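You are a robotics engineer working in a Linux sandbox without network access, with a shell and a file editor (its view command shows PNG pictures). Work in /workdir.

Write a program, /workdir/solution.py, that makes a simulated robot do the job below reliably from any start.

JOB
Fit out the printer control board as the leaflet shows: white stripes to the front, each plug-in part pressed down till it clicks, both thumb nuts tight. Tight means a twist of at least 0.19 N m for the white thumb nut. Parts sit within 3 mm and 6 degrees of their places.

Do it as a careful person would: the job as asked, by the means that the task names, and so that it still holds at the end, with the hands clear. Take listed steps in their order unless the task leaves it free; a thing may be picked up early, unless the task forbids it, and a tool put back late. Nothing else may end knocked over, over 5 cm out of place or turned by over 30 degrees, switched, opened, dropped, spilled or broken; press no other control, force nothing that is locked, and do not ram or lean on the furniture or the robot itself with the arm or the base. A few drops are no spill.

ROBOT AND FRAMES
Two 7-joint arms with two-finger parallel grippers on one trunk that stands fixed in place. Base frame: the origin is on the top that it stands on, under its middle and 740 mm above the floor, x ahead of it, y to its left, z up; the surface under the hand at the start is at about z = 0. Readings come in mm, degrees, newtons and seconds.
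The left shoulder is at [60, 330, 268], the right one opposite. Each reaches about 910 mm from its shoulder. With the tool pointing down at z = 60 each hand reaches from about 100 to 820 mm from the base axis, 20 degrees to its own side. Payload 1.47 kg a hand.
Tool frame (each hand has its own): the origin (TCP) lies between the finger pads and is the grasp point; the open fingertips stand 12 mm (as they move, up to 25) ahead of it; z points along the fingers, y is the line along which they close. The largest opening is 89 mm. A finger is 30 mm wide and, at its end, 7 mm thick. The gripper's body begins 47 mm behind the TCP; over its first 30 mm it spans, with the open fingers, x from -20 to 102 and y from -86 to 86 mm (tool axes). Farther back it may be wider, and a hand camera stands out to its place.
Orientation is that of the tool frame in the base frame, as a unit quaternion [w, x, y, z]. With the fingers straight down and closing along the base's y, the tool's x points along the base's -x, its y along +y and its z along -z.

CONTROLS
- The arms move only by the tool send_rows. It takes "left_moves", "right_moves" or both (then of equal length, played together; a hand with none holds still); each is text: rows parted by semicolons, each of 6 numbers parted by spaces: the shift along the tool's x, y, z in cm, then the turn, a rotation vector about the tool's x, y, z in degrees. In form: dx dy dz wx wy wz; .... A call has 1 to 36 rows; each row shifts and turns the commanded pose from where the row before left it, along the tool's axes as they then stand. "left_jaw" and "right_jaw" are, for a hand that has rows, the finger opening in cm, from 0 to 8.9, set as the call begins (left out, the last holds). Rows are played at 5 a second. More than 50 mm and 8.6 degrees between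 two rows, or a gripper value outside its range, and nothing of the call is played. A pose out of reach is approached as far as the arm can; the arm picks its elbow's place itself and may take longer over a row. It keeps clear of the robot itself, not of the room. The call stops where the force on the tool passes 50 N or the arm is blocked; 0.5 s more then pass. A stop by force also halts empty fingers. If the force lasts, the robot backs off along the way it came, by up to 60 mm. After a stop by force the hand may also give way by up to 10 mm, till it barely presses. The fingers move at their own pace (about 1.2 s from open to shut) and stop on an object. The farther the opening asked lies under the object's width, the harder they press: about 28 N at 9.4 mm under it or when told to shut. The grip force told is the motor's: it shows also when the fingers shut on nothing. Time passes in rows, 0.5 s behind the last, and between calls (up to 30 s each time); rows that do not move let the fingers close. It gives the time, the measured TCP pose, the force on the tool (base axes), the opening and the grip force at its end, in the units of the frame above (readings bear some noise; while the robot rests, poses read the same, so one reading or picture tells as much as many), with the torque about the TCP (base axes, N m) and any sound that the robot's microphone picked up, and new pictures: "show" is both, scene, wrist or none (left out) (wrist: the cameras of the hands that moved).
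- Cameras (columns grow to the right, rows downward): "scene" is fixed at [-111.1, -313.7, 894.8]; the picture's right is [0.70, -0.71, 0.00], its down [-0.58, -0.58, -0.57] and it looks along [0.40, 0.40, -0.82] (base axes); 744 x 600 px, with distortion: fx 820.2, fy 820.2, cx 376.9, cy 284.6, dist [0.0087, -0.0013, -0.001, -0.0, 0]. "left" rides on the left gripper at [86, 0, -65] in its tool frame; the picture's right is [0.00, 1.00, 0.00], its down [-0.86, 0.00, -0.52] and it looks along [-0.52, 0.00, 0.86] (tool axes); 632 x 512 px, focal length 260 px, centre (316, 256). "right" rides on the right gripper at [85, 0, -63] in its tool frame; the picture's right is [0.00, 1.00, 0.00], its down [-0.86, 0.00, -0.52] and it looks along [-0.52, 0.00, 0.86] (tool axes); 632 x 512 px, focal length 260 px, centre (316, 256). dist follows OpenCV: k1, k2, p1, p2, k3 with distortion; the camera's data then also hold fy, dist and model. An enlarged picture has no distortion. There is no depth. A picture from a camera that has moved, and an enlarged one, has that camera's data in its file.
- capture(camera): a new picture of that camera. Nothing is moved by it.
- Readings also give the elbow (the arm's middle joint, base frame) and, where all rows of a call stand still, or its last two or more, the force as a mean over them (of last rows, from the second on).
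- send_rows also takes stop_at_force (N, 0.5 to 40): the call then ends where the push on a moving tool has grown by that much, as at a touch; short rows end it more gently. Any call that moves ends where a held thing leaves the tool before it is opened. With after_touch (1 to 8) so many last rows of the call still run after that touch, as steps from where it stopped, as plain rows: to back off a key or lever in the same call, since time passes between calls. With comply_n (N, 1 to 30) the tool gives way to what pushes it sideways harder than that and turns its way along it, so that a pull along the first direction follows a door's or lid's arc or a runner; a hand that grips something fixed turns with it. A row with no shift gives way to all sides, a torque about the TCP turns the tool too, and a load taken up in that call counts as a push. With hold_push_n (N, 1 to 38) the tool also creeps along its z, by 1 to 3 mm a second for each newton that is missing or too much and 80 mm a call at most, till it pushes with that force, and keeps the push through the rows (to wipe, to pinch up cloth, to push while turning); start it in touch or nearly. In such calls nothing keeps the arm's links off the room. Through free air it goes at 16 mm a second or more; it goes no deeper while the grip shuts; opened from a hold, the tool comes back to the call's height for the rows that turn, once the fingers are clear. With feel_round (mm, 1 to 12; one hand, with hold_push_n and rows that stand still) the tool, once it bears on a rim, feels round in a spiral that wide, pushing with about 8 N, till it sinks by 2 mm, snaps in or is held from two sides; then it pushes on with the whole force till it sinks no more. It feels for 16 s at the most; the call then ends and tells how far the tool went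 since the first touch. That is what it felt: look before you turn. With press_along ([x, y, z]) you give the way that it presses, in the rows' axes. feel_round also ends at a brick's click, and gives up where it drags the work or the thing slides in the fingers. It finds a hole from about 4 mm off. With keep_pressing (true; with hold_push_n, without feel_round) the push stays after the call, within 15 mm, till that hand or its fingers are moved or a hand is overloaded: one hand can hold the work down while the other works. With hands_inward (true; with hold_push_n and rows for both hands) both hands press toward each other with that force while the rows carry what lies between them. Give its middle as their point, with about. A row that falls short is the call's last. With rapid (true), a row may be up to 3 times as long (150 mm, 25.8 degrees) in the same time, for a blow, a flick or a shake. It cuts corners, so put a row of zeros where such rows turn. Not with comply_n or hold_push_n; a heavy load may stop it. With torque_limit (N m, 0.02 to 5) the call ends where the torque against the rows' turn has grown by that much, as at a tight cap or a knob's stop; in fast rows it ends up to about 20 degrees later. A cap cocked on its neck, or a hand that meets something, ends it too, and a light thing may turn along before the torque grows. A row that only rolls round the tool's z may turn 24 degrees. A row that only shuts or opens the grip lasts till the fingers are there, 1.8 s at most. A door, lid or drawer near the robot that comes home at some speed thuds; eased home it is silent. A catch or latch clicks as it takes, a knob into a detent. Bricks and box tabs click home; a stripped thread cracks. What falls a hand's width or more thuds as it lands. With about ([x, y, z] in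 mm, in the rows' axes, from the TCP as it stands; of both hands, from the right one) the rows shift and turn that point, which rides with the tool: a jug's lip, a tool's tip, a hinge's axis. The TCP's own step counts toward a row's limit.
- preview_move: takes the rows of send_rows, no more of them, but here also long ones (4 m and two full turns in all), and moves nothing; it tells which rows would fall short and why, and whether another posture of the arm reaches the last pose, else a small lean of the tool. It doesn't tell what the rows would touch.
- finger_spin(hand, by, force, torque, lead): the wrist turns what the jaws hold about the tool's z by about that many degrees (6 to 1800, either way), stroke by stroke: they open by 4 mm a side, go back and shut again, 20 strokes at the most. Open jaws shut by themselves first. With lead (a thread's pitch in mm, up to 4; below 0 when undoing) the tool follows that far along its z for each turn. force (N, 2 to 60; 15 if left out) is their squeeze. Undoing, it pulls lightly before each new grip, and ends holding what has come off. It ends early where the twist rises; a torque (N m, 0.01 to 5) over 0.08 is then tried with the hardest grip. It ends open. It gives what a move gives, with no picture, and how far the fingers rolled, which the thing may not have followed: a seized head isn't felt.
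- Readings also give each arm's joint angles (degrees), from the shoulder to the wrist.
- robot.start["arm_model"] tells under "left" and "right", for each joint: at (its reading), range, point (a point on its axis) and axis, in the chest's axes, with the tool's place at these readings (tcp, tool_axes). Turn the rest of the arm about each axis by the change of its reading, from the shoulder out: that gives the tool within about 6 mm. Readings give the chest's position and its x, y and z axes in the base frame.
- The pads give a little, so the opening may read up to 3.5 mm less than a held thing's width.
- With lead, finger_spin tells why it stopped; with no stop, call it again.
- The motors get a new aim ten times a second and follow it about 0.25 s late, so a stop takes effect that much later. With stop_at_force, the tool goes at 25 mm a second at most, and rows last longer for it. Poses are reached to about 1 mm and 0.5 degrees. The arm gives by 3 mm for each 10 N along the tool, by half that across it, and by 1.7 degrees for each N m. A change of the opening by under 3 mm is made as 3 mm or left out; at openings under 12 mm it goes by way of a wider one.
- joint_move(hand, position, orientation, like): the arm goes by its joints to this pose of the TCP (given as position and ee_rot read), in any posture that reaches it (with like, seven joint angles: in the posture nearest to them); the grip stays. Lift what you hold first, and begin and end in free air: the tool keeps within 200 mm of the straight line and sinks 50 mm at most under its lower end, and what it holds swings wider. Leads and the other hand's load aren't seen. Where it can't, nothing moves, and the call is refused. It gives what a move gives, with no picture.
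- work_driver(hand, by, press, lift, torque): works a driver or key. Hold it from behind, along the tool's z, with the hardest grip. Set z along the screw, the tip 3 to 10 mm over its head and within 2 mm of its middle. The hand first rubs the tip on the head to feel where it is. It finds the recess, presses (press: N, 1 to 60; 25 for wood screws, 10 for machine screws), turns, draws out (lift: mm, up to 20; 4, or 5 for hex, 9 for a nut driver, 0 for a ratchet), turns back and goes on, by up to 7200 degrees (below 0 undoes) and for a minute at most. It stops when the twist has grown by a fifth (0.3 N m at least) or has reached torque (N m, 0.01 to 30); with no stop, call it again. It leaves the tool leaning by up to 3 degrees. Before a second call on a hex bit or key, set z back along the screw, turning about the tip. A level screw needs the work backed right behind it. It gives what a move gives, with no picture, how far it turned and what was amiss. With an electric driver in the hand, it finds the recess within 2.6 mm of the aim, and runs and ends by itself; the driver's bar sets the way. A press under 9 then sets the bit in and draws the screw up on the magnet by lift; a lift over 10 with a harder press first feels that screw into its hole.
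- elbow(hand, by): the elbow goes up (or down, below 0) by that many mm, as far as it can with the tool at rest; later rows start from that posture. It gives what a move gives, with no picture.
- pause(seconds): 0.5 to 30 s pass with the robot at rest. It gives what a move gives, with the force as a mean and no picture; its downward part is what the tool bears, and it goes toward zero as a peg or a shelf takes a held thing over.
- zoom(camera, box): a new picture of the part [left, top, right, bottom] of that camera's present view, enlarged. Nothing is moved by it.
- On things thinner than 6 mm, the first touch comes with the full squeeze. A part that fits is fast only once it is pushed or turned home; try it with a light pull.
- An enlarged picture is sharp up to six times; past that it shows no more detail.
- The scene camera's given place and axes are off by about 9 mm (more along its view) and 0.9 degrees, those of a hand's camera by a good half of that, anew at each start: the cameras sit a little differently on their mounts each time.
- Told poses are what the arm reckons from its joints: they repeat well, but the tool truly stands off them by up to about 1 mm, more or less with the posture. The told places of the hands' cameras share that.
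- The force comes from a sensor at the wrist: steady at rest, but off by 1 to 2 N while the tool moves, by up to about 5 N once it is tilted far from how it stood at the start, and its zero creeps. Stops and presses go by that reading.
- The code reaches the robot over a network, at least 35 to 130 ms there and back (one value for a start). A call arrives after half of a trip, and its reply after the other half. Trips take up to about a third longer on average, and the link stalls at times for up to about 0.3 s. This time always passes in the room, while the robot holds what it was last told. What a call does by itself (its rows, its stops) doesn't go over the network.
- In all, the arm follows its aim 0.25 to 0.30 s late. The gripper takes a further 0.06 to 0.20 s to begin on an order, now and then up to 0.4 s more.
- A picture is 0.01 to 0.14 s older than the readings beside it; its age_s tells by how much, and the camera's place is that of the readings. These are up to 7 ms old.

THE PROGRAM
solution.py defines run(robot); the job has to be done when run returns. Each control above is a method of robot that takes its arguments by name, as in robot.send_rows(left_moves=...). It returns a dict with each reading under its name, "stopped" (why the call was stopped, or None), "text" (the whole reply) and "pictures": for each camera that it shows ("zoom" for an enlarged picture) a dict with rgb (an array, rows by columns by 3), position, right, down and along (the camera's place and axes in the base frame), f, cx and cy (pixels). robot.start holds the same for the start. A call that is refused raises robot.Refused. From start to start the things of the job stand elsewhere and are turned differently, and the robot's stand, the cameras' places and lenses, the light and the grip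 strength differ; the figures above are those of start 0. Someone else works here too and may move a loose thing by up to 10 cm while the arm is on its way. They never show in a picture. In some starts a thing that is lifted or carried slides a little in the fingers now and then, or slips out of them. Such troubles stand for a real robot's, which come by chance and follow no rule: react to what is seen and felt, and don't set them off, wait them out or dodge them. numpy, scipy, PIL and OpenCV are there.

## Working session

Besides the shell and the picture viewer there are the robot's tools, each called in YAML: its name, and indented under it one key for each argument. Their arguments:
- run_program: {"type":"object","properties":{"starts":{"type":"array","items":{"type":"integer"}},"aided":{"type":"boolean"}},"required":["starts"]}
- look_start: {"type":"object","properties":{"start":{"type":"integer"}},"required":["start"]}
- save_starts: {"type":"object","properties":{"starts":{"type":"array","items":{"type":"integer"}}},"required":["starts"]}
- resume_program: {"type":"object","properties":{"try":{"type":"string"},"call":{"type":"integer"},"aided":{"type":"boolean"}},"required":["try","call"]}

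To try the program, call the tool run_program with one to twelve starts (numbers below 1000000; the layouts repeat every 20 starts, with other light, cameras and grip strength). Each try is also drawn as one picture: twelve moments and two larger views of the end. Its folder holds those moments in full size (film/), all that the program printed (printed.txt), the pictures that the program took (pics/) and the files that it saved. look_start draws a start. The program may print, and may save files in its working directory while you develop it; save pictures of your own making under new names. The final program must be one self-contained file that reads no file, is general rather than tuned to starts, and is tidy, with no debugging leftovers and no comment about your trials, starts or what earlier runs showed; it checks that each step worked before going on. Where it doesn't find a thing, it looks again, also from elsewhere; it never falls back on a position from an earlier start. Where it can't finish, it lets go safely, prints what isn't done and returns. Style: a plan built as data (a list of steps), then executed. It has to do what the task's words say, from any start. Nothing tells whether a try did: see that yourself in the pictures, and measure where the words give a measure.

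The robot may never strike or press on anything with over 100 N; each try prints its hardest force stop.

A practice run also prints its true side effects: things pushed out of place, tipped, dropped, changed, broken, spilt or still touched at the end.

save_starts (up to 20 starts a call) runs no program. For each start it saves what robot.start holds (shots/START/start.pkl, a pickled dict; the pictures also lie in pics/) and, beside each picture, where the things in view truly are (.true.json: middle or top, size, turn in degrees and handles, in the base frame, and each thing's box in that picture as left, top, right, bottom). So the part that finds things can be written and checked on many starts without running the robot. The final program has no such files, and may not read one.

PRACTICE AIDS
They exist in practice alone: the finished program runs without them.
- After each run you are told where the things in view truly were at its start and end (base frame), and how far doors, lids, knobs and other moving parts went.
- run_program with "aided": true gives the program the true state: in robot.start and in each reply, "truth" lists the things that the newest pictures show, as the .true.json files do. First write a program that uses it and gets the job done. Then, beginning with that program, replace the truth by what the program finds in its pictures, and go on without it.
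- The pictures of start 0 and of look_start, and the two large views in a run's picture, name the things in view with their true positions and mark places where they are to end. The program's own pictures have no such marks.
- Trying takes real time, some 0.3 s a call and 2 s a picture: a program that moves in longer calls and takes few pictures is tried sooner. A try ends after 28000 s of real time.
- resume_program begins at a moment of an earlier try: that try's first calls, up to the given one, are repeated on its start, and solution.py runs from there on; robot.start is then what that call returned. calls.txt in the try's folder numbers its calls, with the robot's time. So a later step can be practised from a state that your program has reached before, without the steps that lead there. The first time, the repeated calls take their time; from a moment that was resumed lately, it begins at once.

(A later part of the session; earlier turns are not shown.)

```bash
cd /workdir && cat dev/src/00_head.py dev/src/45_recognise.py
```

```text
"""Fits out the printer control board in the order of its leaflet.

Lengths are in mm, angles in degrees, and poses are 4 x 4 matrices. The board and its parts have x to the
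right, y to the back and z up, with a part's origin at the middle of its lowest face.
"""
import functools
import itertools
import re
from collections import namedtuple
from dataclasses import dataclass, field

import cv2
import numpy as np
from scipy import ndimage
from scipy.sparse.csgraph import dijkstra
from scipy.spatial import ConvexHull, cKDTree
from scipy.spatial.transform import Rotation

HANDS = ("left", "right")
X, Y, Z = np.eye(3)


class Trouble(Exception):
    """A step did not work."""


# ---------------------------------------------------------------- poses

def unit(v):
    v = np.asarray(v, float)
    return v / np.maximum(np.linalg.norm(v, axis=-1, keepdims=True), 1e-12)


def frame(axes=np.eye(3), origin=(0, 0, 0)):
    pose = np.eye(4)
    pose[:3, :3], pose[:3, 3] = axes, origin
    return pose


def square_frame(axes, origin):
    """A frame from its three axes, given with rounding errors."""
    return frame(Rotation.from_matrix(np.transpose(axes)).as_matrix(), origin)


def shift(*by):
    return frame(origin=np.ravel(by))


def twist(v):
    """A shift v[:3] and a rotation vector v[3:]."""
    return frame(cv2.Rodrigues(np.radians(np.asarray(v[3:], float)))[0], v[:3])


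def turn(axis, angle):
    return twist(np.r_[0, 0, 0, unit(axis) * angle])


def inverse(pose):
    return frame(pose[:3, :3].T, -pose[:3, :3].T @ pose[:3, 3])


def carry(pose, points):
    return np.asarray(points, float) @ pose[:3, :3].T + pose[:3, 3]


def about(point, move):
    """The same move, with its turn about a point."""
    return shift(point) @ move @ shift(-np.asarray(point, float))


def difference(a, b):
    """The twist that leads from a to b, in a's axes."""
    step = inverse(a) @ b
    return np.r_[step[:3, 3], Rotation.from_matrix(step[:3, :3]).as_rotvec(degrees=True)]


def apart(a, b):
    step = difference(a, b)
    return np.linalg.norm(step[:3]), np.linalg.norm(step[3:])


def between(a, b, count):
    """Evenly spaced poses on the straight way from a to b, with b as the last."""
    step = difference(a, b)
    return [a @ twist(step * (i + 1) / count) for i in range(count)]


def heading(v):
    return np.degrees(np.arctan2(v[1], v[0]))


def angle_between(a, b):
    return np.degrees(np.arccos(np.clip(unit(a) @ unit(b), -1, 1)))


def aligning(a, b):
    """The shortest turn that takes direction a to direction b."""
    axis = np.cross(a, b)
    if np.linalg.norm(axis) < 1e-9:
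        axis = np.cross(a, Y if abs(unit(a)[1]) < 0.9 else X)
    return turn(axis, angle_between(a, b))


def tool_frame(along, camera_side, origin=(0, 0, 0)):
    along, side = unit(along), unit(camera_side)
    return frame(np.c_[side, np.cross(along, side), along], origin)


DOWN = tool_frame(-Z, -X)



# ---------------------------------------------------------------- recognising things

LOG_PAINTS = np.log(np.array(list(PAINTS.values()), np.float32) + 10)
SHINY = np.array([name in ("pale", "white", "gold", "brass") for name in PAINTS])
Spot = namedtuple("Spot", "paint point length")
Shot = namedtuple("Shot", "view others")


def paint_costs(rgb):
    """How badly each paint explains each colour, allowing for shade and glare."""
    logs = np.log(rgb + 10)

    def costs(paint_logs, shade_slack):
        own, seen = hue(paint_logs), hue(logs)
        size, along = (own * own).sum(1), seen @ own.T
        strength = np.clip(along / np.maximum(size, 1e-6), 0.45, 1.4)
        off_hue = (seen * seen).sum(-1, keepdims=True) - 2 * strength * along + strength ** 2 * size
        brighter = logs.mean(-1, keepdims=True) - paint_logs.mean(1)
        off_light = np.maximum((brighter - 0.3) / 0.2 * ~SHINY, (-brighter - 0.45) / shade_slack).clip(0)
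        return off_hue / (0.12 + 0.2 * np.sqrt(size)) ** 2 + off_light ** 2

    plain = costs(LOG_PAINTS, np.where(GREYISH, 0.3, 0.8))
    in_glare = np.where(STRONG_HUE, costs(np.log(np.exp(LOG_PAINTS) + 70), 0.2) + 0.2, np.inf)
    in_glare[..., PAINT["gold"]] = plain[..., PAINT["white"]] + 0.5
    return np.minimum(plain, in_glare)


def table_light(view, table):
    """For each pixel, the colour of the table round it, as a multiple of its usual grey."""
    light, table = view.blurred(0.6) / PAINTS["table"], table[..., None] * np.ones(3)
    sums = [cv2.blur(np.float32(layer), (51, 51)) + 0.002 for layer in (light * table, table)]
    return sums[0] / sums[1]


def paint_masks(view, light):
    """The pixels in each of the paints by which things are spotted."""
    logs = np.log(view.blurred(0.6) / light + 10)
    names = ("green", "purple", "red", "blue", "orange")
    likeness = hue(logs) @ unit(hue(LOG_PAINTS[[PAINT[name] for name in names]])).T
    strong = likeness.max(2) > np.maximum(0.17, 0.85 * np.linalg.norm(hue(logs), axis=2))
    masks = {name: strong & (likeness.argmax(2) == index) for index, name in enumerate(names)}
    masks["red"] &= ~grown(ndimage.binary_erosion(masks["orange"]), 4)
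    masks["white"] = ~strong & (logs.mean(2) > LOG_PAINTS[PAINT["table"], 0] + 0.2)
    return masks


def spots_in(view, masks, ground):
    """The patches of these masks that border on the ground, with their places and lengths; longest first."""
    spots = []
    for name, mask in masks.items():
        patches, _ = ndimage.label(grown(mask, 1))
        for index, window in enumerate(ndimage.find_objects(patches), 1):
            pixels = np.argwhere((patches[window] == index) & mask[window])[:, ::-1] + (window[1].start, window[0].start)
            if len(pixels) < 5:
                continue
            around = tuple(slice(max(span.start - 9, 0), span.stop + 9) for span in window)
            centre, sides, _ = cv2.minAreaRect(np.float32(view.on_level(pixels, 10)[:, :2]))
            if ground[around].mean() > 0.1:
                spots.append(Spot(name, np.r_[centre, 10], max(sides)))
    return sorted(spots, key=lambda spot: -spot.length)


def kinds_like(spot):
    def least_length(kind):
        return 0.35 * kind.shape.radius if kind.shape.radius > 30 else 4
    return [kind for kind in KINDS if spot.paint in kind.colours and least_length(kind) < spot.length < 3.6 * kind.shape.radius]


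def lookalikes(kind):
    return [other for other in KINDS if set(other.colours.split()) & set(kind.colours.split())
            and 0.5 < other.shape.radius / kind.shape.radius < 2]


@functools.cache
def rest_poses(kind):
    """The ways in which the kind can lie on a level, with its middle over the origin."""
    shape, downs = kind.shape, [] if kind.head else [-Z]
    facets = ConvexHull(shape.corners).equations if kind.head else []
    bases = []
    for facet in facets:
        corners = shape.corners[shape.corners @ facet[:3] + facet[3] > -0.1]
        base = cv2.convexHull(np.float32(carry(aligning(facet[:3], Z), corners - shape.middle)[:, :2]))
        if cv2.pointPolygonTest(base, (0, 0), True) > -1 and np.ptp(shape.corners @ facet[:3]) < 50:
            bases.append((cv2.contourArea(base), facet[:3]))
    for area, down in sorted(bases, key=lambda base: -base[0]):
        twins = [carry(turn(Z, angle), down) for angle in range(0, 360, kind.period)]
        if area > 25 and all(angle_between(twin, known) > 20 for twin in twins for known in downs):
            downs.append(down)
    poses = [aligning(down, -Z) @ shift(-shape.middle) for down in downs]
    return [shift(0, 0, -carry(pose, shape.corners)[:, 2].min()) @ pose for pose in poses]


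def rest_ups(kind):
    """The directions in the kind's own frame that can point up while it rests."""
    return [carry(turn(Z, angle), rest[2, :3]) for rest in rest_poses(kind) for angle in range(0, 360, kind.period)]


def pixel_grid(view, point, half_width, step):
    """A square of pixels round a point, step mm apart."""
    scale = view.focal / carry(inverse(view.pose), point)[2]
    steps = np.arange(-int(half_width / step), int(half_width / step) + 1) * step * scale
    return (np.stack(np.meshgrid(steps, steps), -1) + view.project(point)).astype(np.float32), step * scale


def paint_gains(view, grid, stride, point, others, paints):
    """How much better than the known background each paint explains each pixel; nothing where others hide the point.

    A paint earns a part of that where another of the thing's paints would fit, or where nothing known does.
    """
    rgb = cv2.remap(view.blurred(max(round(stride * 0.5), 1) / 2), grid, None, cv2.INTER_LINEAR, borderMode=cv2.BORDER_REPLICATE)
    costs, pixels = paint_costs(rgb).reshape(-1, len(PAINTS)), grid.reshape(-1, 2)
    background, shown = np.minimum(costs[:, PAINT["table"]], 3), view.shows(pixels)
    for shape, placing in others:
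        depth, solid = cast_pixels(view, shape, placing, pixels)
        known = costs[np.arange(len(costs)), shape.paints[solid]]
        background = np.where(np.isfinite(depth), np.minimum(background, known), background)
        shown &= depth > carry(inverse(view.pose), point)[2] - 4
    costs = np.minimum(costs, np.minimum(costs[:, np.unique(paints)].min(1, keepdims=True) + 1.3, 2.4))
    return ((background[:, None] - costs) * shown[:, None]).reshape(*grid.shape[:2], -1).astype(np.float32)


def painted(view, thing, grid):
    depth, solid = cast_pixels(view, thing.kind.shape, inverse(view.pose) @ thing.pose, grid.reshape(-1, 2))
    return np.where(np.isfinite(depth), thing.kind.shape.paints[solid], -1).reshape(grid.shape[:2])


def guesses(view, others, kind, point, level):
    """The likeliest poses of the kind near a point, by sliding its rest poses over the picture."""
    step, slack = kind.shape.radius / 11, 8
    grid, stride = pixel_grid(view, point, step * (12.5 + slack), step / 3)
    gains = ndimage.uniform_filter(paint_gains(view, grid, stride, point, others, kind.shape.paints), (3, 3, 1))
    grid, gains, found = grid[1::3, 1::3], gains[1::3, 1::3], []
    for rest in rest_poses(kind):
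        height, upright = level + carry(rest, kind.shape.middle)[2], abs(rest[2, 2]) > 0.99
        yaws = range(0, kind.period if upright else 360, 15 if kind.shape.radius < 30 else 6)
        tried = []
        for yaw in yaws:
            def lying_at(pixel):
                return Thing(kind, shift(*view.on_level(pixel, height)[0, :2], level) @ turn(Z, yaw) @ rest)
            paints = painted(view, lying_at(view.project(point)), grid[slack:-slack, slack:-slack])
            scores = sum(cv2.matchTemplate(gains[..., paint], np.float32(paints == paint), cv2.TM_CCORR)
                         for paint in np.unique(kind.shape.paints))
            row, column = np.unravel_index(scores.argmax(), scores.shape)
            tried.append((scores.max() * step ** 2, lying_at(grid[row + 12, column + 12])))
        found += [guess for before, guess, after in zip(tried[-1:] + tried, tried, tried[1:] + tried[:1])
                  if guess[0] >= max(before[0], after[0])]
    return found


def colour_match(view, others, thing):
    """The weight of colour that the thing explains in a picture, and its share of what lies there."""
    shape = thing.kind.shape
    step = shape.radius / 32
    grid, stride = pixel_grid(view, thing.middle, shape.radius * 1.1, step)
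    gains, paints = paint_gains(view, grid, stride, thing.middle, others, shape.paints), painted(view, thing, grid)
    weight = max((np.take_along_axis(gains, paints[..., None], 2)[..., 0] * (paints >= 0)).sum(), 0)
    at_best = np.maximum(gains[..., np.unique(shape.paints)].max(2), 0)[grown(paints >= 0, 2)].sum()
    return weight * step ** 2, weight / max(at_best, 1)


def refine(shots, thing, sigmas, reaches):
    """The thing moved onto its edges in these shots. The first counts as exact; the others may be a little off."""
    middle = thing.middle

    def pose_for(values):
        return about(middle, twist(values[:6])) @ thing.pose

    def sight(index, view, others):
        back = inverse(view.pose)
        return Sight(view, thing.kind.shape, others=others, placing=lambda values: back @ shift(
            values[3 * index + 3:][:3] * (index > 0)) @ pose_for(values))

    sights = [sight(index, *shot) for index, shot in enumerate(shots)]
    fit = fit_edges(sights, np.r_[sigmas, [0.4] * 3 * (len(shots) - 1)], reaches)
    found = Thing(thing.kind, pose_for(fit.values), shots=tuple(shots))
    found.weight, share = np.mean([colour_match(*shot, found) for shot in shots], axis=0)
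    found.quality = fit.support() * np.sqrt(share)
    return found


def settled(thing):
    """The thing slid along the line of sight till it lies on the table, if it is about there or under it."""
    kind, sight = thing.kind, thing.middle - thing.shots[0].view.pose[:3, 3]
    lowest = carry(thing.pose, kind.shape.corners)[:, 2].min()
    if lowest < 3:
        thing.quality /= max(1, -lowest / 3)
        up = max(rest_ups(kind) @ thing.pose[:3, :3].T, key=lambda up: up[2])
        if np.radians(angle_between(up, Z)) * kind.shape.radius < 1.8:
            thing.pose = about(thing.middle, aligning(up, Z)) @ thing.pose
        thing.pose = shift(-sight / sight[2] * carry(thing.pose, kind.shape.corners)[:, 2].min()) @ thing.pose
    return thing


def recognise(shots, kinds, point, levels=(0,), known=None):
    """The thing of one of these kinds that explains the shots best near a point, or None."""
    ranked = [sorted(guesses(*shots[0], kind, point, level), key=lambda guess: -guess[0])[:4]
              for kind in kinds for level in levels]
    top, found = max((group[0][0] for group in ranked), default=0), []
    likely = [guess for group in ranked for score, guess in group if score > max(0.6 * group[0][0], 0.35 * top, 1)]
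    for guess in likely + [known] * bool(known):
        size = guess.kind.shape.radius
        sigmas, reaches = (5, 5, 2.5, 150 / size, 150 / size, 12), (size / 14 + 1.5, 2, 1.2, 0.7, 0.5)
        found.append(settled(refine(shots, guess, sigmas, reaches)))
    best = max(found, key=Thing.merit, default=None)
    twins = [Thing(best.kind, best.pose @ turn(Z, angle)) for angle in best.kind.twins] if best else []
    found += [settled(refine(shots, twin, (1, 1, 1, 5, 5, 5), (1.2, 0.7, 0.5))) for twin in twins]
    return max(found, key=Thing.merit, default=None)
```

```bash
cd /workdir && cat dev/src/40_room.py dev/src/50_arms.py
```

```text
# ---------------------------------------------------------------- what is on the table

LIKELY, SURE = 0.45, 0.65


@dataclass(eq=False)
class Thing:
    kind: Kind
    pose: np.ndarray
    quality: float = 1.0
    weight: float = 0.0
    fixed: bool = False
    shots: tuple = ()

    @property
    def middle(self):
        return carry(self.pose, self.kind.shape.middle)

    def distance(self, points):
        return self.kind.shape.distance(carry(inverse(self.pose), points))

    def overlaps(self, other):
        cores = [solid.corners.mean(0) for solid in self.kind.shape.solids] + [self.kind.shape.middle]
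        return np.mean(other.distance(carry(self.pose, cores)) < -0.5) > 0.2 or np.linalg.norm(self.middle - other.middle) < 8

    def merit(self):
        return self.weight * (0.3 + self.quality)

    def is_doubtful(self):
        return self.quality < SURE or len(self.shots) < 2


def grown(mask, by):
    return cv2.dilate(mask.astype(np.uint8), cv2.getStructuringElement(cv2.MORPH_ELLIPSE, (2 * by + 1,) * 2)) > 0


def silhouette(view, solids, pose):
    mask = np.zeros(view.rgb.shape[:2], np.uint8)
    for solid in solids:
        in_camera = carry(inverse(view.pose) @ pose, solid.corners)
        if in_camera[:, 2].min() > 10:
            cv2.fillConvexPoly(mask, cv2.convexHull(view.pixels(in_camera).round().astype(np.int32)), 1)
    return mask > 0


def ball_silhouettes(view, balls):
    mask = np.zeros(view.rgb.shape[:2], np.uint8)
    around = unit(np.array([p for p in itertools.product((-1, 0, 1), repeat=3) if any(p)]))
    for ball in balls:
        in_camera = carry(inverse(view.pose), np.maximum(ball[:3] + around * ball[3] * 1.08, (-np.inf, -np.inf, 0)))
        in_camera = in_camera[in_camera[:, 2] > 10]
        if len(in_camera) > 2:
            cv2.fillConvexPoly(mask, cv2.convexHull(view.pixels(in_camera).round().astype(np.int32)), 1)
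    return mask > 0


def smooth_regions(view, hidden):
    """The wide regions of a picture that hold no edge, widest first."""
    logs = np.log(view.blurred(1.2) + 10)
    slope = np.hypot(*(cv2.Sobel(logs, cv2.CV_32F, *order) / 8 for order in ((1, 0), (0, 1)))).max(2)
    regions, count = ndimage.label(~grown(slope > 0.022, 1) & ~hidden)
    areas = np.bincount(regions.ravel(), minlength=count + 1)[1:]
    return [regions == index + 1 for index in np.argsort(-areas) if areas[index] > 300]


class Room:
    """The things that are known, and a grid of cells for all else.

    A cell is blocked if the table was never seen through it and it rests on blocked cells.
    Where the table was last seen straight ahead, a wall may stand.
    """

    CELL, CORNER, COUNTS = 6.0, np.array((-30, -660, 3)), (125, 220, 48)

    def __init__(self):
        self.things, self.last_seen = [], {}
        self.unseen = np.ones(self.COUNTS, bool)
        self.blocked = self.skin = None

    def note(self, thing):
        """Lists a thing, unless a likelier one takes up its place."""
        others = [other for other in self.things if other is not thing]
        rivals = [other for other in others if thing.overlaps(other) or other.overlaps(thing)]
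        wins = all(not other.fixed and other.merit() < thing.merit() for other in rivals)
        self.things = [other for other in others if other not in rivals] + [thing] if wins else others

    def neighbours(self, thing):
        """The loose parts of the kit that crowd a thing, nearest first."""
        corners = carry(thing.pose, thing.kind.shape.corners)
        gaps = {other: other.distance(corners).min() for other in self.things
                if other is not thing and other.kind.head and not other.fixed and other.quality > LIKELY}
        return [other for other in sorted(gaps, key=gaps.get) if gaps[other] < 25]

    def centres(self, cells):
        return np.argwhere(cells) * self.CELL + self.CORNER

    def open_up(self, is_free):
        for index, layer in enumerate(self.unseen):
            layer[layer] = ~is_free(self.centres(layer[None]) + X * index * self.CELL)
        self.skin = None

    def far_edge(self):
        return self.CORNER[0] + self.CELL * np.flatnonzero((~self.unseen[..., 0]).sum(1) > 2).max()

    def carve(self, view, clear_pixels):
        def is_free(points):
            pixels = view.project(points).round().astype(int)
            shown = view.shows(pixels)
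            shown[shown] = clear_pixels[pixels[shown, 1], pixels[shown, 0]]
            return shown
        self.open_up(is_free)

    def cells_of(self, points):
        return tuple(np.clip(((points - self.CORNER) / self.CELL).round().astype(int), 0, np.subtract(self.COUNTS, 1)).T)

    def silhouettes(self, view, without=()):
        masks = [silhouette(view, thing.kind.shape.solids, thing.pose) for thing in self.things if thing not in without]
        return np.any(masks + [np.zeros(view.rgb.shape[:2], bool)], axis=0)

    def bare_table(self, view, hidden):
        """The pixels that show the table: smooth regions over ground known to be free and, from afar, the widest."""
        mask, covered = np.zeros(hidden.shape, bool), self.silhouettes(view)
        for region in smooth_regions(view, hidden):
            ground = view.on_level(np.argwhere(region)[::25, ::-1], 0)
            on_grid = (np.abs((ground - self.CORNER)[:, :2] / self.CELL / self.COUNTS[:2] - 0.5) < 0.5).all(1)
            widest = not mask.any() and view.pose[2, 3] > 350 and region.mean() > 0.1 and on_grid.mean() > 0.6
            if covered[region].mean() < 0.6 and (widest or (on_grid & ~self.unseen[self.cells_of(ground)]).mean() > 0.6):
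                mask |= region
        return mask

    def distance_to_unknown(self, points):
        if self.skin is None:
            self.blocked = self.unseen.copy()
            for layer in range(1, self.COUNTS[2]):
                self.blocked[..., layer] &= grown(self.blocked[..., layer - 1], 1)
            self.skin = cKDTree(self.centres(self.blocked & ~ndimage.binary_erosion(self.blocked)))
        distance = np.minimum(self.skin.query(points, distance_upper_bound=110)[0], 110)
        inside = self.blocked[self.cells_of(points)] & (points[:, 2] < self.COUNTS[2] * self.CELL)
        return np.where(inside, -distance, distance - self.CELL / 3)

    def distance_to_things(self, points, without=()):
        distance = np.full(len(points), 110.0)
        for thing in self.things:
            near = np.linalg.norm(points - thing.middle, axis=1) < thing.kind.shape.radius + 80
            if thing not in without and near.any():
                distance[near] = np.minimum(distance[near], thing.distance(points[near]))
        return distance

    def clearance(self, balls, without=(), floor=0.0):
        """How far each ball (x, y, z, radius) is from everything on the table, and from the level of the floor."""
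        points = balls[..., :3].reshape(-1, 3)
        distance = np.minimum.reduce([points[:, 2] - floor, self.far_edge() - points[:, 0],
                                      self.distance_to_unknown(points), self.distance_to_things(points, without)])
        return distance.reshape(balls.shape[:-1]) - balls[..., 3]


# ---------------------------------------------------------------- arms

MARGIN = 12  # added to the arms' radii, since the robot keeps this much farther from itself than from the room
COLUMN_RADII = np.array((76, 72, 65, 58, 56, 56, 56)) + MARGIN
MAST = np.array([(0, 0, 20, 45), (0, 0, 65, 40), (42, 0, 112, 31), (0, 0, 112, 31), (-40, 0, 112, 31), (-75, 0, 112, 42)]
                + [(27 - 0.24 * z, 0, z, 28) for z in range(150, 1000, 30)], float)

# For the balls round an arm: the joint that each starts from, how far it lies along each joint's axis, and its radius.
UPPER_ARM = np.array([(1, 0, 10, 0, 0, 0, 0, 0, 56), (1, 0, 68, 0, 0, 0, 0, 0, 55), (1, 0, 68, 60, 0, 0, 0, 0, 55),
                      (1, 0, 64, 115, 0, 0, 0, 0, 55), (1, 0, 5, 120, 0, 0, 0, 0, 56), (1, 0, 0, 200, 0, 0, 0, 0, 52),
                      (2, 0, 0, -25, 15, 0, 0, 0, 52), (3, 0, 0, 0, 15, 0, 0, 0, 54), (3, 0, 0, 0, -62, 0, 0, 0, 55)])
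FOREARM = np.array([(4, 0, 0, 0, 0, 0, 0, 0, 52), (4, 0, 0, 0, 0, 0, -45, 0, 46), (4, 0, 0, 0, 0, -65, -35, 0, 46),
                    (4, 0, 0, 0, 0, -130, -10, 0, 46), (4, 0, 0, 0, 0, -200, 0, 0, 50), (4, 0, 0, 0, -5, -260, 0, 0, 52),
                    (4, 0, 0, 0, -58, -270, 0, 0, 56)])


def placed_balls(poses, balls):
    centres = np.einsum("nij,mj->nmi", poses[:, :3, :3], balls[:, :3]) + poses[:, None, :3, 3]
    return np.concatenate([centres, np.broadcast_to(balls[:, 3:], (len(poses), len(balls), 1))], axis=2)


def gap_between(balls, others):
    """For each set of balls, its least distance from the others."""
    gaps = [np.linalg.norm(ball[..., None, :3] - others[..., :3], axis=-1) - ball[..., 3:] - others[..., 3]
            for ball in np.moveaxis(balls, -2, 0)]
    return functools.reduce(np.minimum, gaps).min(-1)


class Arm:
    """One arm: its geometry, its newest readings and what it holds."""

    def __init__(self, name, start):
        self.name = name
        model, chest = start["arm_model"][name], square_frame(start["chest axes"], start["chest position"])
        self.zero, self.limits = np.array(model["at"]), np.array(model["range"])
        self.limits[1, 0] = max(self.limits[1, 0], -85)  # the upper arm is not to lie back flat
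        self.points, self.axes = carry(chest, model["point"]), unit(model["axis"]) @ chest[:3, :3].T
        self.tool = chest @ square_frame(model["tool_axes"], model["tcp"])
        self.side = np.sign(self.points[0, 1])
        self.column = np.c_[np.linspace(self.points[0] * (1, 1, 0), self.points[0], len(COLUMN_RADII)), COLUMN_RADII]
        self.read(start)
        self.aim = self.pose
        picture = start["pictures"][name]
        camera = square_frame([picture[axis] for axis in ("right", "down", "along")], picture["position"])
        self.mount, self.gains = inverse(self.pose) @ camera, np.ones(3)
        self.wide = View(picture, self.pose, self.mount)
        self.load, self.shunned = None, []

    def read(self, reply):
        w, *xyz = reply[self.name + "_ee_rot"]
        self.pose = frame(Rotation.from_quat([*xyz, w]).as_matrix(), reply[self.name + "_position"])
        self.joints = np.array(reply[self.name + "_joint angles"])
        self.force = np.array(reply[self.name + "_wrist_force"])
        self.opening = max(reply[self.name + "_width"], 0.0)

    def gaze(self):
        """The point of the table that the camera looks at."""
        camera = self.pose @ self.mount
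        return camera[:3, 3] - camera[:3, 2] * camera[2, 3] / camera[2, 2]

    def frames(self, postures):
        """For each posture, the tool's pose, and a point on each joint's axis with its direction."""
        angles, moves = np.radians(postures - self.zero), np.tile(np.eye(4), (len(postures), 1, 1))
        points, axes = [], []
        for point, axis, angle in zip(self.points, self.axes, angles.T[..., None, None]):
            points.append(moves[:, :3, :3] @ point + moves[:, :3, 3])
            axes.append(moves[:, :3, :3] @ axis)
            spin = np.zeros((4, 4))
            spin[:3, :3], spin[:3, 3] = np.cross(np.eye(3), axis), np.cross(point, axis)
            moves = moves @ (np.eye(4) + np.sin(angle) * spin + (1 - np.cos(angle)) * (spin @ spin))
        return moves @ self.tool, np.stack(points, 1), np.stack(axes, 1)

    def solve(self, targets, postures, rounds, easing_rounds=0):
        """Postures that reach the targets, and how freely the tool can move there (0: not reached)."""
        for count in range(rounds):
            tools, points, axes = self.frames(postures)
            turns = Rotation.from_matrix(targets[:, :3, :3] @ tools[:, :3, :3].transpose(0, 2, 1)).as_rotvec()
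            error = np.c_[(targets - tools)[:, :3, 3] / 300, turns][..., None]
            effect = np.concatenate([np.cross(axes, tools[:, None, :3, 3] - points) / 300, axes], 2)
            square = effect.transpose(0, 2, 1) @ effect
            ease = -np.radians(postures)[..., None] * np.c_[[0, 0, 0.12, 0, 0.04, 0, 0.04]] * (count < easing_rounds)
            step = ease + effect @ np.linalg.solve(square + 1e-3 * np.eye(6), error - effect.transpose(0, 2, 1) @ ease)
            step = step[..., 0] / np.maximum(1, 2 * np.abs(step).max(1))
            postures = np.clip(postures + np.degrees(step), self.limits[:, 0] + 5, self.limits[:, 1] - 5)
        freedom = np.sqrt(np.abs(np.linalg.eigvalsh(square)[:, 0]))
        return postures, freedom * (np.linalg.norm(error[..., 0], axis=1) < 3e-3)

    def balls(self, postures, opening=None):
        """For each posture, balls that cover the upper arm, the forearm, the hand, and the fingers with their load."""
        opening = self.opening if opening is None else opening
        tools, points, axes = self.frames(postures)
        links = [np.dstack([points[:, link[:, 0]] - self.side * link[:, 1:8] @ axes, np.tile(link[:, 8] + MARGIN, (len(tools), 1))])
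                 for link in (UPPER_ARM, FOREARM)]
        ends = [(0, side * (opening / 2 + 4), tip_reach(opening) - 14, 20) for side in (-1, 1)]
        if self.load:
            shape = self.load.kind.shape
            count = int(shape.radius // 20) + 1
            along = shape.middle + np.outer(np.arange(1 - count, count) * 17, X)
            ends += [(*centre, min(shape.radius, 26)) for centre in carry(self.load.pose, along)]
        return *links, placed_balls(tools, hand_balls(opening)), placed_balls(tools, np.array(ends))

    def body(self, posture=None):
        posture = self.joints if posture is None else posture
        return np.concatenate([self.column] + [balls[0] for balls in self.balls(posture[None])])


Approach = namedtuple("Approach", "cost arm posture poses choice")


class Rig:
    """Plans and makes the moves of both arms, and takes their pictures."""

    def __init__(self, robot):
        self.robot, self.room = robot, Room()
        self.arms = [Arm(name, robot.start) for name in HANDS]
        self.stand = np.concatenate([MAST] + [arm.column for arm in self.arms])
        self.random = np.random.default_rng(0)
        self.clicks = 0

    def other(self, arm):
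        return self.arms[arm is self.arms[0]]

    def call(self, control, **arguments):
        reply = getattr(self.robot, control)(**arguments)
        for arm in self.arms:
            arm.read(reply)
        self.clicks += len(re.findall(r"heard:.*(?:snap|click)", reply["text"]))
        for arm in self.arms:
            if arm.load and arm.opening < 2.5:
                kind, arm.load, arm.aim = arm.load.kind, None, arm.pose
                self.room.last_seen[kind] = arm.pose[:3, 3] * (1, 1, 0)
                raise Trouble(f"the {kind.name} slipped out of the fingers")
        return reply

    # Planning

    def clearance(self, arm, postures, opening=None, other_body=None, close_work=False):
        """For each posture, the arm's distance from all else. Close work leaves the hand's end to finer checks."""
        upper, fore, hand, ends = arm.balls(postures, opening)
        other_body = self.other(arm).body() if other_body is None else other_body
        tool = hand if close_work else np.concatenate([hand, ends], 1)
        moving = np.concatenate([fore, tool], 1)
        hand_gap = self.room.clearance(tool).min(1) + (12 if close_work else 0)
        return np.minimum.reduce([
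            hand_gap, self.room.clearance(fore).min(1), gap_between(moving, np.r_[MAST, other_body]),
            gap_between(upper[:, 2:], np.r_[MAST, other_body]), gap_between(tool, arm.column),
            gap_between(tool, upper), gap_between(hand[:, :-2], fore[:, 3:]) + 5])

    def approaches(self, arm, strokes, penalties=0.0, opening=None, other_body=None, seeds=14):
        """For each stroke (a list of poses) that the arm can follow, its best posture at the first; best first."""
        strokes = np.array(strokes)
        targets = np.repeat(strokes, seeds, axis=0)
        first = self.random.uniform((-160, -60, -70, 60, -150, -40, -170), (160, 40, 70, 170, 150, 110, 170), (len(targets), 7))
        first[1::2, :6] = arm.joints[:6] / 2 + arm.zero[:6] / 2
        first[::seeds] = arm.joints
        first, freedom = arm.solve(targets[:, 0], first, 36, 24 if seeds > 1 else 0)
        rows = np.flatnonzero(freedom > 0.04)
        if not len(rows):
            return []
        first = postures = first[rows]
        choices, worst = rows // seeds, np.zeros(len(rows))
        for index in range(strokes.shape[1]):
            postures, freedom = arm.solve(targets[rows, index], postures, 5)
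            gap = self.clearance(arm, postures, opening, other_body, close_work=index > 0)
            slack = np.minimum(postures - arm.limits[:, 0], arm.limits[:, 1] - postures).min(1)
            elbow = arm.frames(postures)[1][:, 3, 2]
            strain = (np.maximum(25 - slack, 0) / 8 + np.maximum(0.2 - freedom, 0) * 20 + np.maximum(480 - elbow, 0) / 60
                      + np.maximum(35 - gap, 0) / 10 + np.maximum(np.abs(postures[:, 2]) - 60, 0) / 20
                      + np.maximum(np.abs(postures[:, 4]) - 120, 0) / 20 + np.maximum(15 - postures[:, 5], 0) / 15)
            worst = np.maximum(worst, np.where((freedom > 0.04) & (gap > 10) & (slack > 8), strain, np.inf))
        way = np.linalg.norm((first - arm.joints) / (120, 120, 120, 120, 90, 90, 220), axis=1) * (2 if arm.load else 1)
        costs = worst + way + np.broadcast_to(penalties, len(strokes))[choices]
        for posture in arm.shunned:
            costs += 3 * (np.abs(first - posture)[:, :6].max(1) < 20)
            costs += 3 * (np.abs(targets[rows, 0] - arm.frames(posture[None])[0]) < (0.2, 0.2, 0.2, 25)).all((1, 2))
        best = {}
        for row in np.argsort(costs):
            if np.isfinite(costs[row]):
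                best.setdefault(choices[row], Approach(costs[row], arm, first[row], strokes[choices[row]], choices[row]))
        return list(best.values())

    def best_approach(self, arms, strokes, penalties=0.0, opening=None, seeds=14):
        """The best approach of any of these arms, given that the other will make way; or None."""
        ranked = [approach for arm in arms for approach in self.approaches(
            arm, strokes, penalties, opening, self.other(arm).column, seeds)]
        return min(ranked, key=lambda approach: approach.cost, default=None)

    def route(self, arm, goal, straight):
        """Postures to pass on the way to the goal: the shortest free way through a web of random ones."""
        ends = np.array([arm.joints, goal])
        margin = min(20, self.clearance(arm, ends).min() - 2)

        def passable(a, b):
            return self.clearance(arm, np.linspace(a, b, int(np.abs(a - b).max() / 2.5) + 2)).min() > margin

        if straight and passable(*ends):
            return [goal]
        tools = arm.frames(ends)[0]
        lifts = np.array([[shift(0, 0, height) @ tools, tools @ shift(0, 0, -height)] for height in (240, 140, 60)])
        raised = arm.solve(lifts.reshape(-1, 4, 4), np.tile(ends, (6, 1)), 15)[0]
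        for spread, least_gap in ((15, 20), (20, 12), (35, 12), (55, 9)):
            margin, shares = min(margin, least_gap), self.random.random((150, 1))
            nodes = shares * raised[0] + (1 - shares) * raised[1]
            nodes[::3] = raised[self.random.integers(len(raised), size=50)]
            nodes = np.r_[raised, nodes + self.random.normal(0, spread, (150, 7))]
            nodes = np.clip(nodes, arm.limits[:, 0] + 10, arm.limits[:, 1] - 10)
            nodes = np.r_[ends, nodes[self.clearance(arm, nodes) > margin][:70]]
            lengths, checked = np.linalg.norm(nodes[:, None] - nodes, axis=2) + 20, set()
            lengths[0, 1] = np.inf
            for _ in range(250):
                before, path = dijkstra(lengths, indices=0, return_predecessors=True)[1], [1]
                while path[0] > 0:
                    path.insert(0, before[path[0]])
                if path[0] < 0:
                    break
                unchecked = [leg for leg in zip(path, path[1:]) if leg not in checked]
                if not unchecked:
                    return list(nodes[path[1:]])
                a, b = unchecked[0]
                checked.add((a, b))
                if not passable(nodes[a], nodes[b]):
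                    lengths[a, b] = lengths[b, a] = np.inf
        log("  route", dump("route", arm.name, ends, self.other(arm).joints, arm.opening, arm.load), self.clearance(arm, ends))
        raise Trouble(f"the {arm.name} arm finds no free way")

    # Moving

    def swing(self, arm, posture, pose):
        """One move by the joints. False if the robot refuses it."""
        *xyz, w = Rotation.from_matrix(pose[:3, :3]).as_quat().tolist()
        try:
            reply = self.call("joint_move", hand=arm.name, position=pose[:3, 3].tolist(), orientation=[w, *xyz],
                              like=posture.tolist())
        except self.robot.Refused:
            return False
        arm.aim = pose
        if reply["stopped"] or apart(arm.pose, pose)[0] > 8:
            arm.aim = arm.pose
            raise Trouble(f"the {arm.name} arm was held up: {reply['stopped']}")
        if np.abs(arm.joints - posture).max() > 10: log("POSTURE", arm.joints, posture)
        return True

    def travel(self, approach):
        """Takes the arm to the approach's first pose. A posture that it fails to reach stays shunned."""
        arm = approach.arm
        arm.shunned.append(approach.posture)
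        for straight, stride in ((True, 70), (True, 14), (False, 14)):
            path = [arm.joints]
            for posture in self.route(arm, approach.posture, straight):
                path += list(np.linspace(path[-1], posture, int(np.abs(posture - path[-1]).max() // stride) + 2)[1:])
            poses = [*arm.frames(np.array(path))[0][1:-1], approach.poses[0]]
            if all(self.swing(arm, posture, pose) for posture, pose in zip(path[1:], poses)):
                arm.shunned.pop()
                return
        raise Trouble(f"the {arm.name} arm's moves were refused")

    def go_to_any(self, arm, poses, penalties=0.0):
        """Takes the tool to the handiest of these poses; False if it can reach none."""
        for approach in self.approaches(arm, [[pose] for pose in poses], penalties)[:2]:
            try:
                self.travel(approach)
                return True
            except Trouble:
                continue
        return False

    def step_aside(self, arm, body=None):
        """Parks the arm high up on its own side, away from a place that the other's body is about to take."""
        def crowding(posture):
            gaps = gap_between(arm.body(posture)[len(arm.column) + 1:, None], body)
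            return max(100 - gaps[4:].min(), 0) / 20 + max(30 - gaps.min(), 0) / 3

        if body is not None and not crowding(arm.joints):
            return
        places = [(330, 450), (180, 540), (420, 330), (250, 130), (30, 600)]
        strokes = [[shift(x, arm.side * y, 400) @ turn(Z, yaw) @ DOWN] for x, y in places for yaw in range(0, 360, 60)]
        ranked = self.approaches(arm, strokes, np.repeat(np.arange(len(places)), 6) / 2)
        if body is not None:
            ranked.sort(key=lambda approach: approach.cost + crowding(approach.posture))
        if ranked and apart(arm.pose, ranked[0].poses[0])[0] > 20:
            self.travel(ranked[0])

    def get_to(self, approach, opening=None):
        """Has the other arm make way, sets the fingers, and goes to the approach's first pose."""
        arm = approach.arm
        self.step_aside(self.other(arm), arm.body(approach.posture))
        if opening is not None:
            self.set_jaws(arm, opening)
        self.travel(approach)

    def play(self, arm, poses, opening=None, **options):
        """Plays one row for each pose."""
        rows = [difference(a, b) / (10, 10, 10, 1, 1, 1) for a, b in zip([arm.aim, *poses], poses)]
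        options[arm.name + "_moves"] = "; ".join(" ".join(f"{value:.4f}" for value in row) for row in rows)
        if opening is not None:
            options[arm.name + "_jaw"] = round(float(np.clip(opening, 0, WIDEST)) / 10, 2)
        reply = self.call("send_rows", **options)
        astray = apart(poses[-1], arm.pose)[0] > 1.8 + 0.5 * np.linalg.norm(arm.force)
        arm.aim = arm.pose if reply["stopped"] or astray or "hold_push_n" in options else poses[-1]
        if reply["stopped"] and not {"stop_at_force", "feel_round"} & options.keys():
            raise Trouble(f"the {arm.name} arm was held up: {reply['stopped']}")
        return reply

    def glide(self, arm, *waypoints, pace=25, **options):
        """Moves the tool straight through the waypoints, by at most pace mm in each row."""
        poses = [arm.aim]
        for waypoint in waypoints:
            length, angle = apart(poses[-1], waypoint)
            poses += between(poses[-1], waypoint, int(max(length / pace, angle / 6)) + 1)
        for first in range(1, len(poses), 36):
            reply = self.play(arm, poses[first:first + 36], **options)
            if reply["stopped"]:
                break
        return reply

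    def back_off(self, arm):
        """Draws the tool back if the hand is close to anything, with its fingers eased if they hold nothing."""
        if self.clearance(arm, arm.joints[None])[0] < 15:
            arm.aim = arm.pose
            if not arm.load:
                self.set_jaws(arm, arm.opening + 4)
            self.glide(arm, arm.pose @ shift(0, 0, -50), pace=8)

    def set_jaws(self, arm, opening):
        self.play(arm, [arm.aim], opening)
        return arm.opening

    # Looking

    def look(self, arm):
        return View(self.robot.capture(camera=arm.name)["pictures"][arm.name], arm.pose, arm.mount, arm.gains)

    def zoom(self, arm, points, light=1.0):
        """An enlarged picture of these points, or None if the camera does not have their middle in view."""
        in_camera = carry(inverse(arm.pose @ arm.mount), points)
        pixels, size = arm.wide.pixels(in_camera), arm.wide.size
        if in_camera[:, 2].min() < 20 or not arm.wide.shows(pixels.mean(0), 8):
            return None
        span = size * np.clip((np.ptp(pixels, axis=0) / size).max(), 1 / 6, 1)
        corner = np.clip((pixels.min(0) + pixels.max(0) - span) / 2, 0, size - span)
        picture = self.robot.zoom(camera=arm.name, box=np.r_[corner, corner + span].round().astype(int).tolist())
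        return View(picture["pictures"]["zoom"], arm.pose, arm.mount, arm.gains / light)


def viewpoints(arm, target, distance, slant=10, bearings=range(0, 360, 45)):
    """Tool poses from which the camera looks at the target, at a slant from above toward each bearing."""
    poses = []
    for bearing in bearings:
        along = carry(turn(Z, bearing) @ turn(Y, -slant), -Z)
        right = carry(turn(Z, bearing), Y)
        camera = frame(np.c_[right, np.cross(along, right), along], target - along * distance)
        poses.append(camera @ inverse(arm.mount))
    return poses
```

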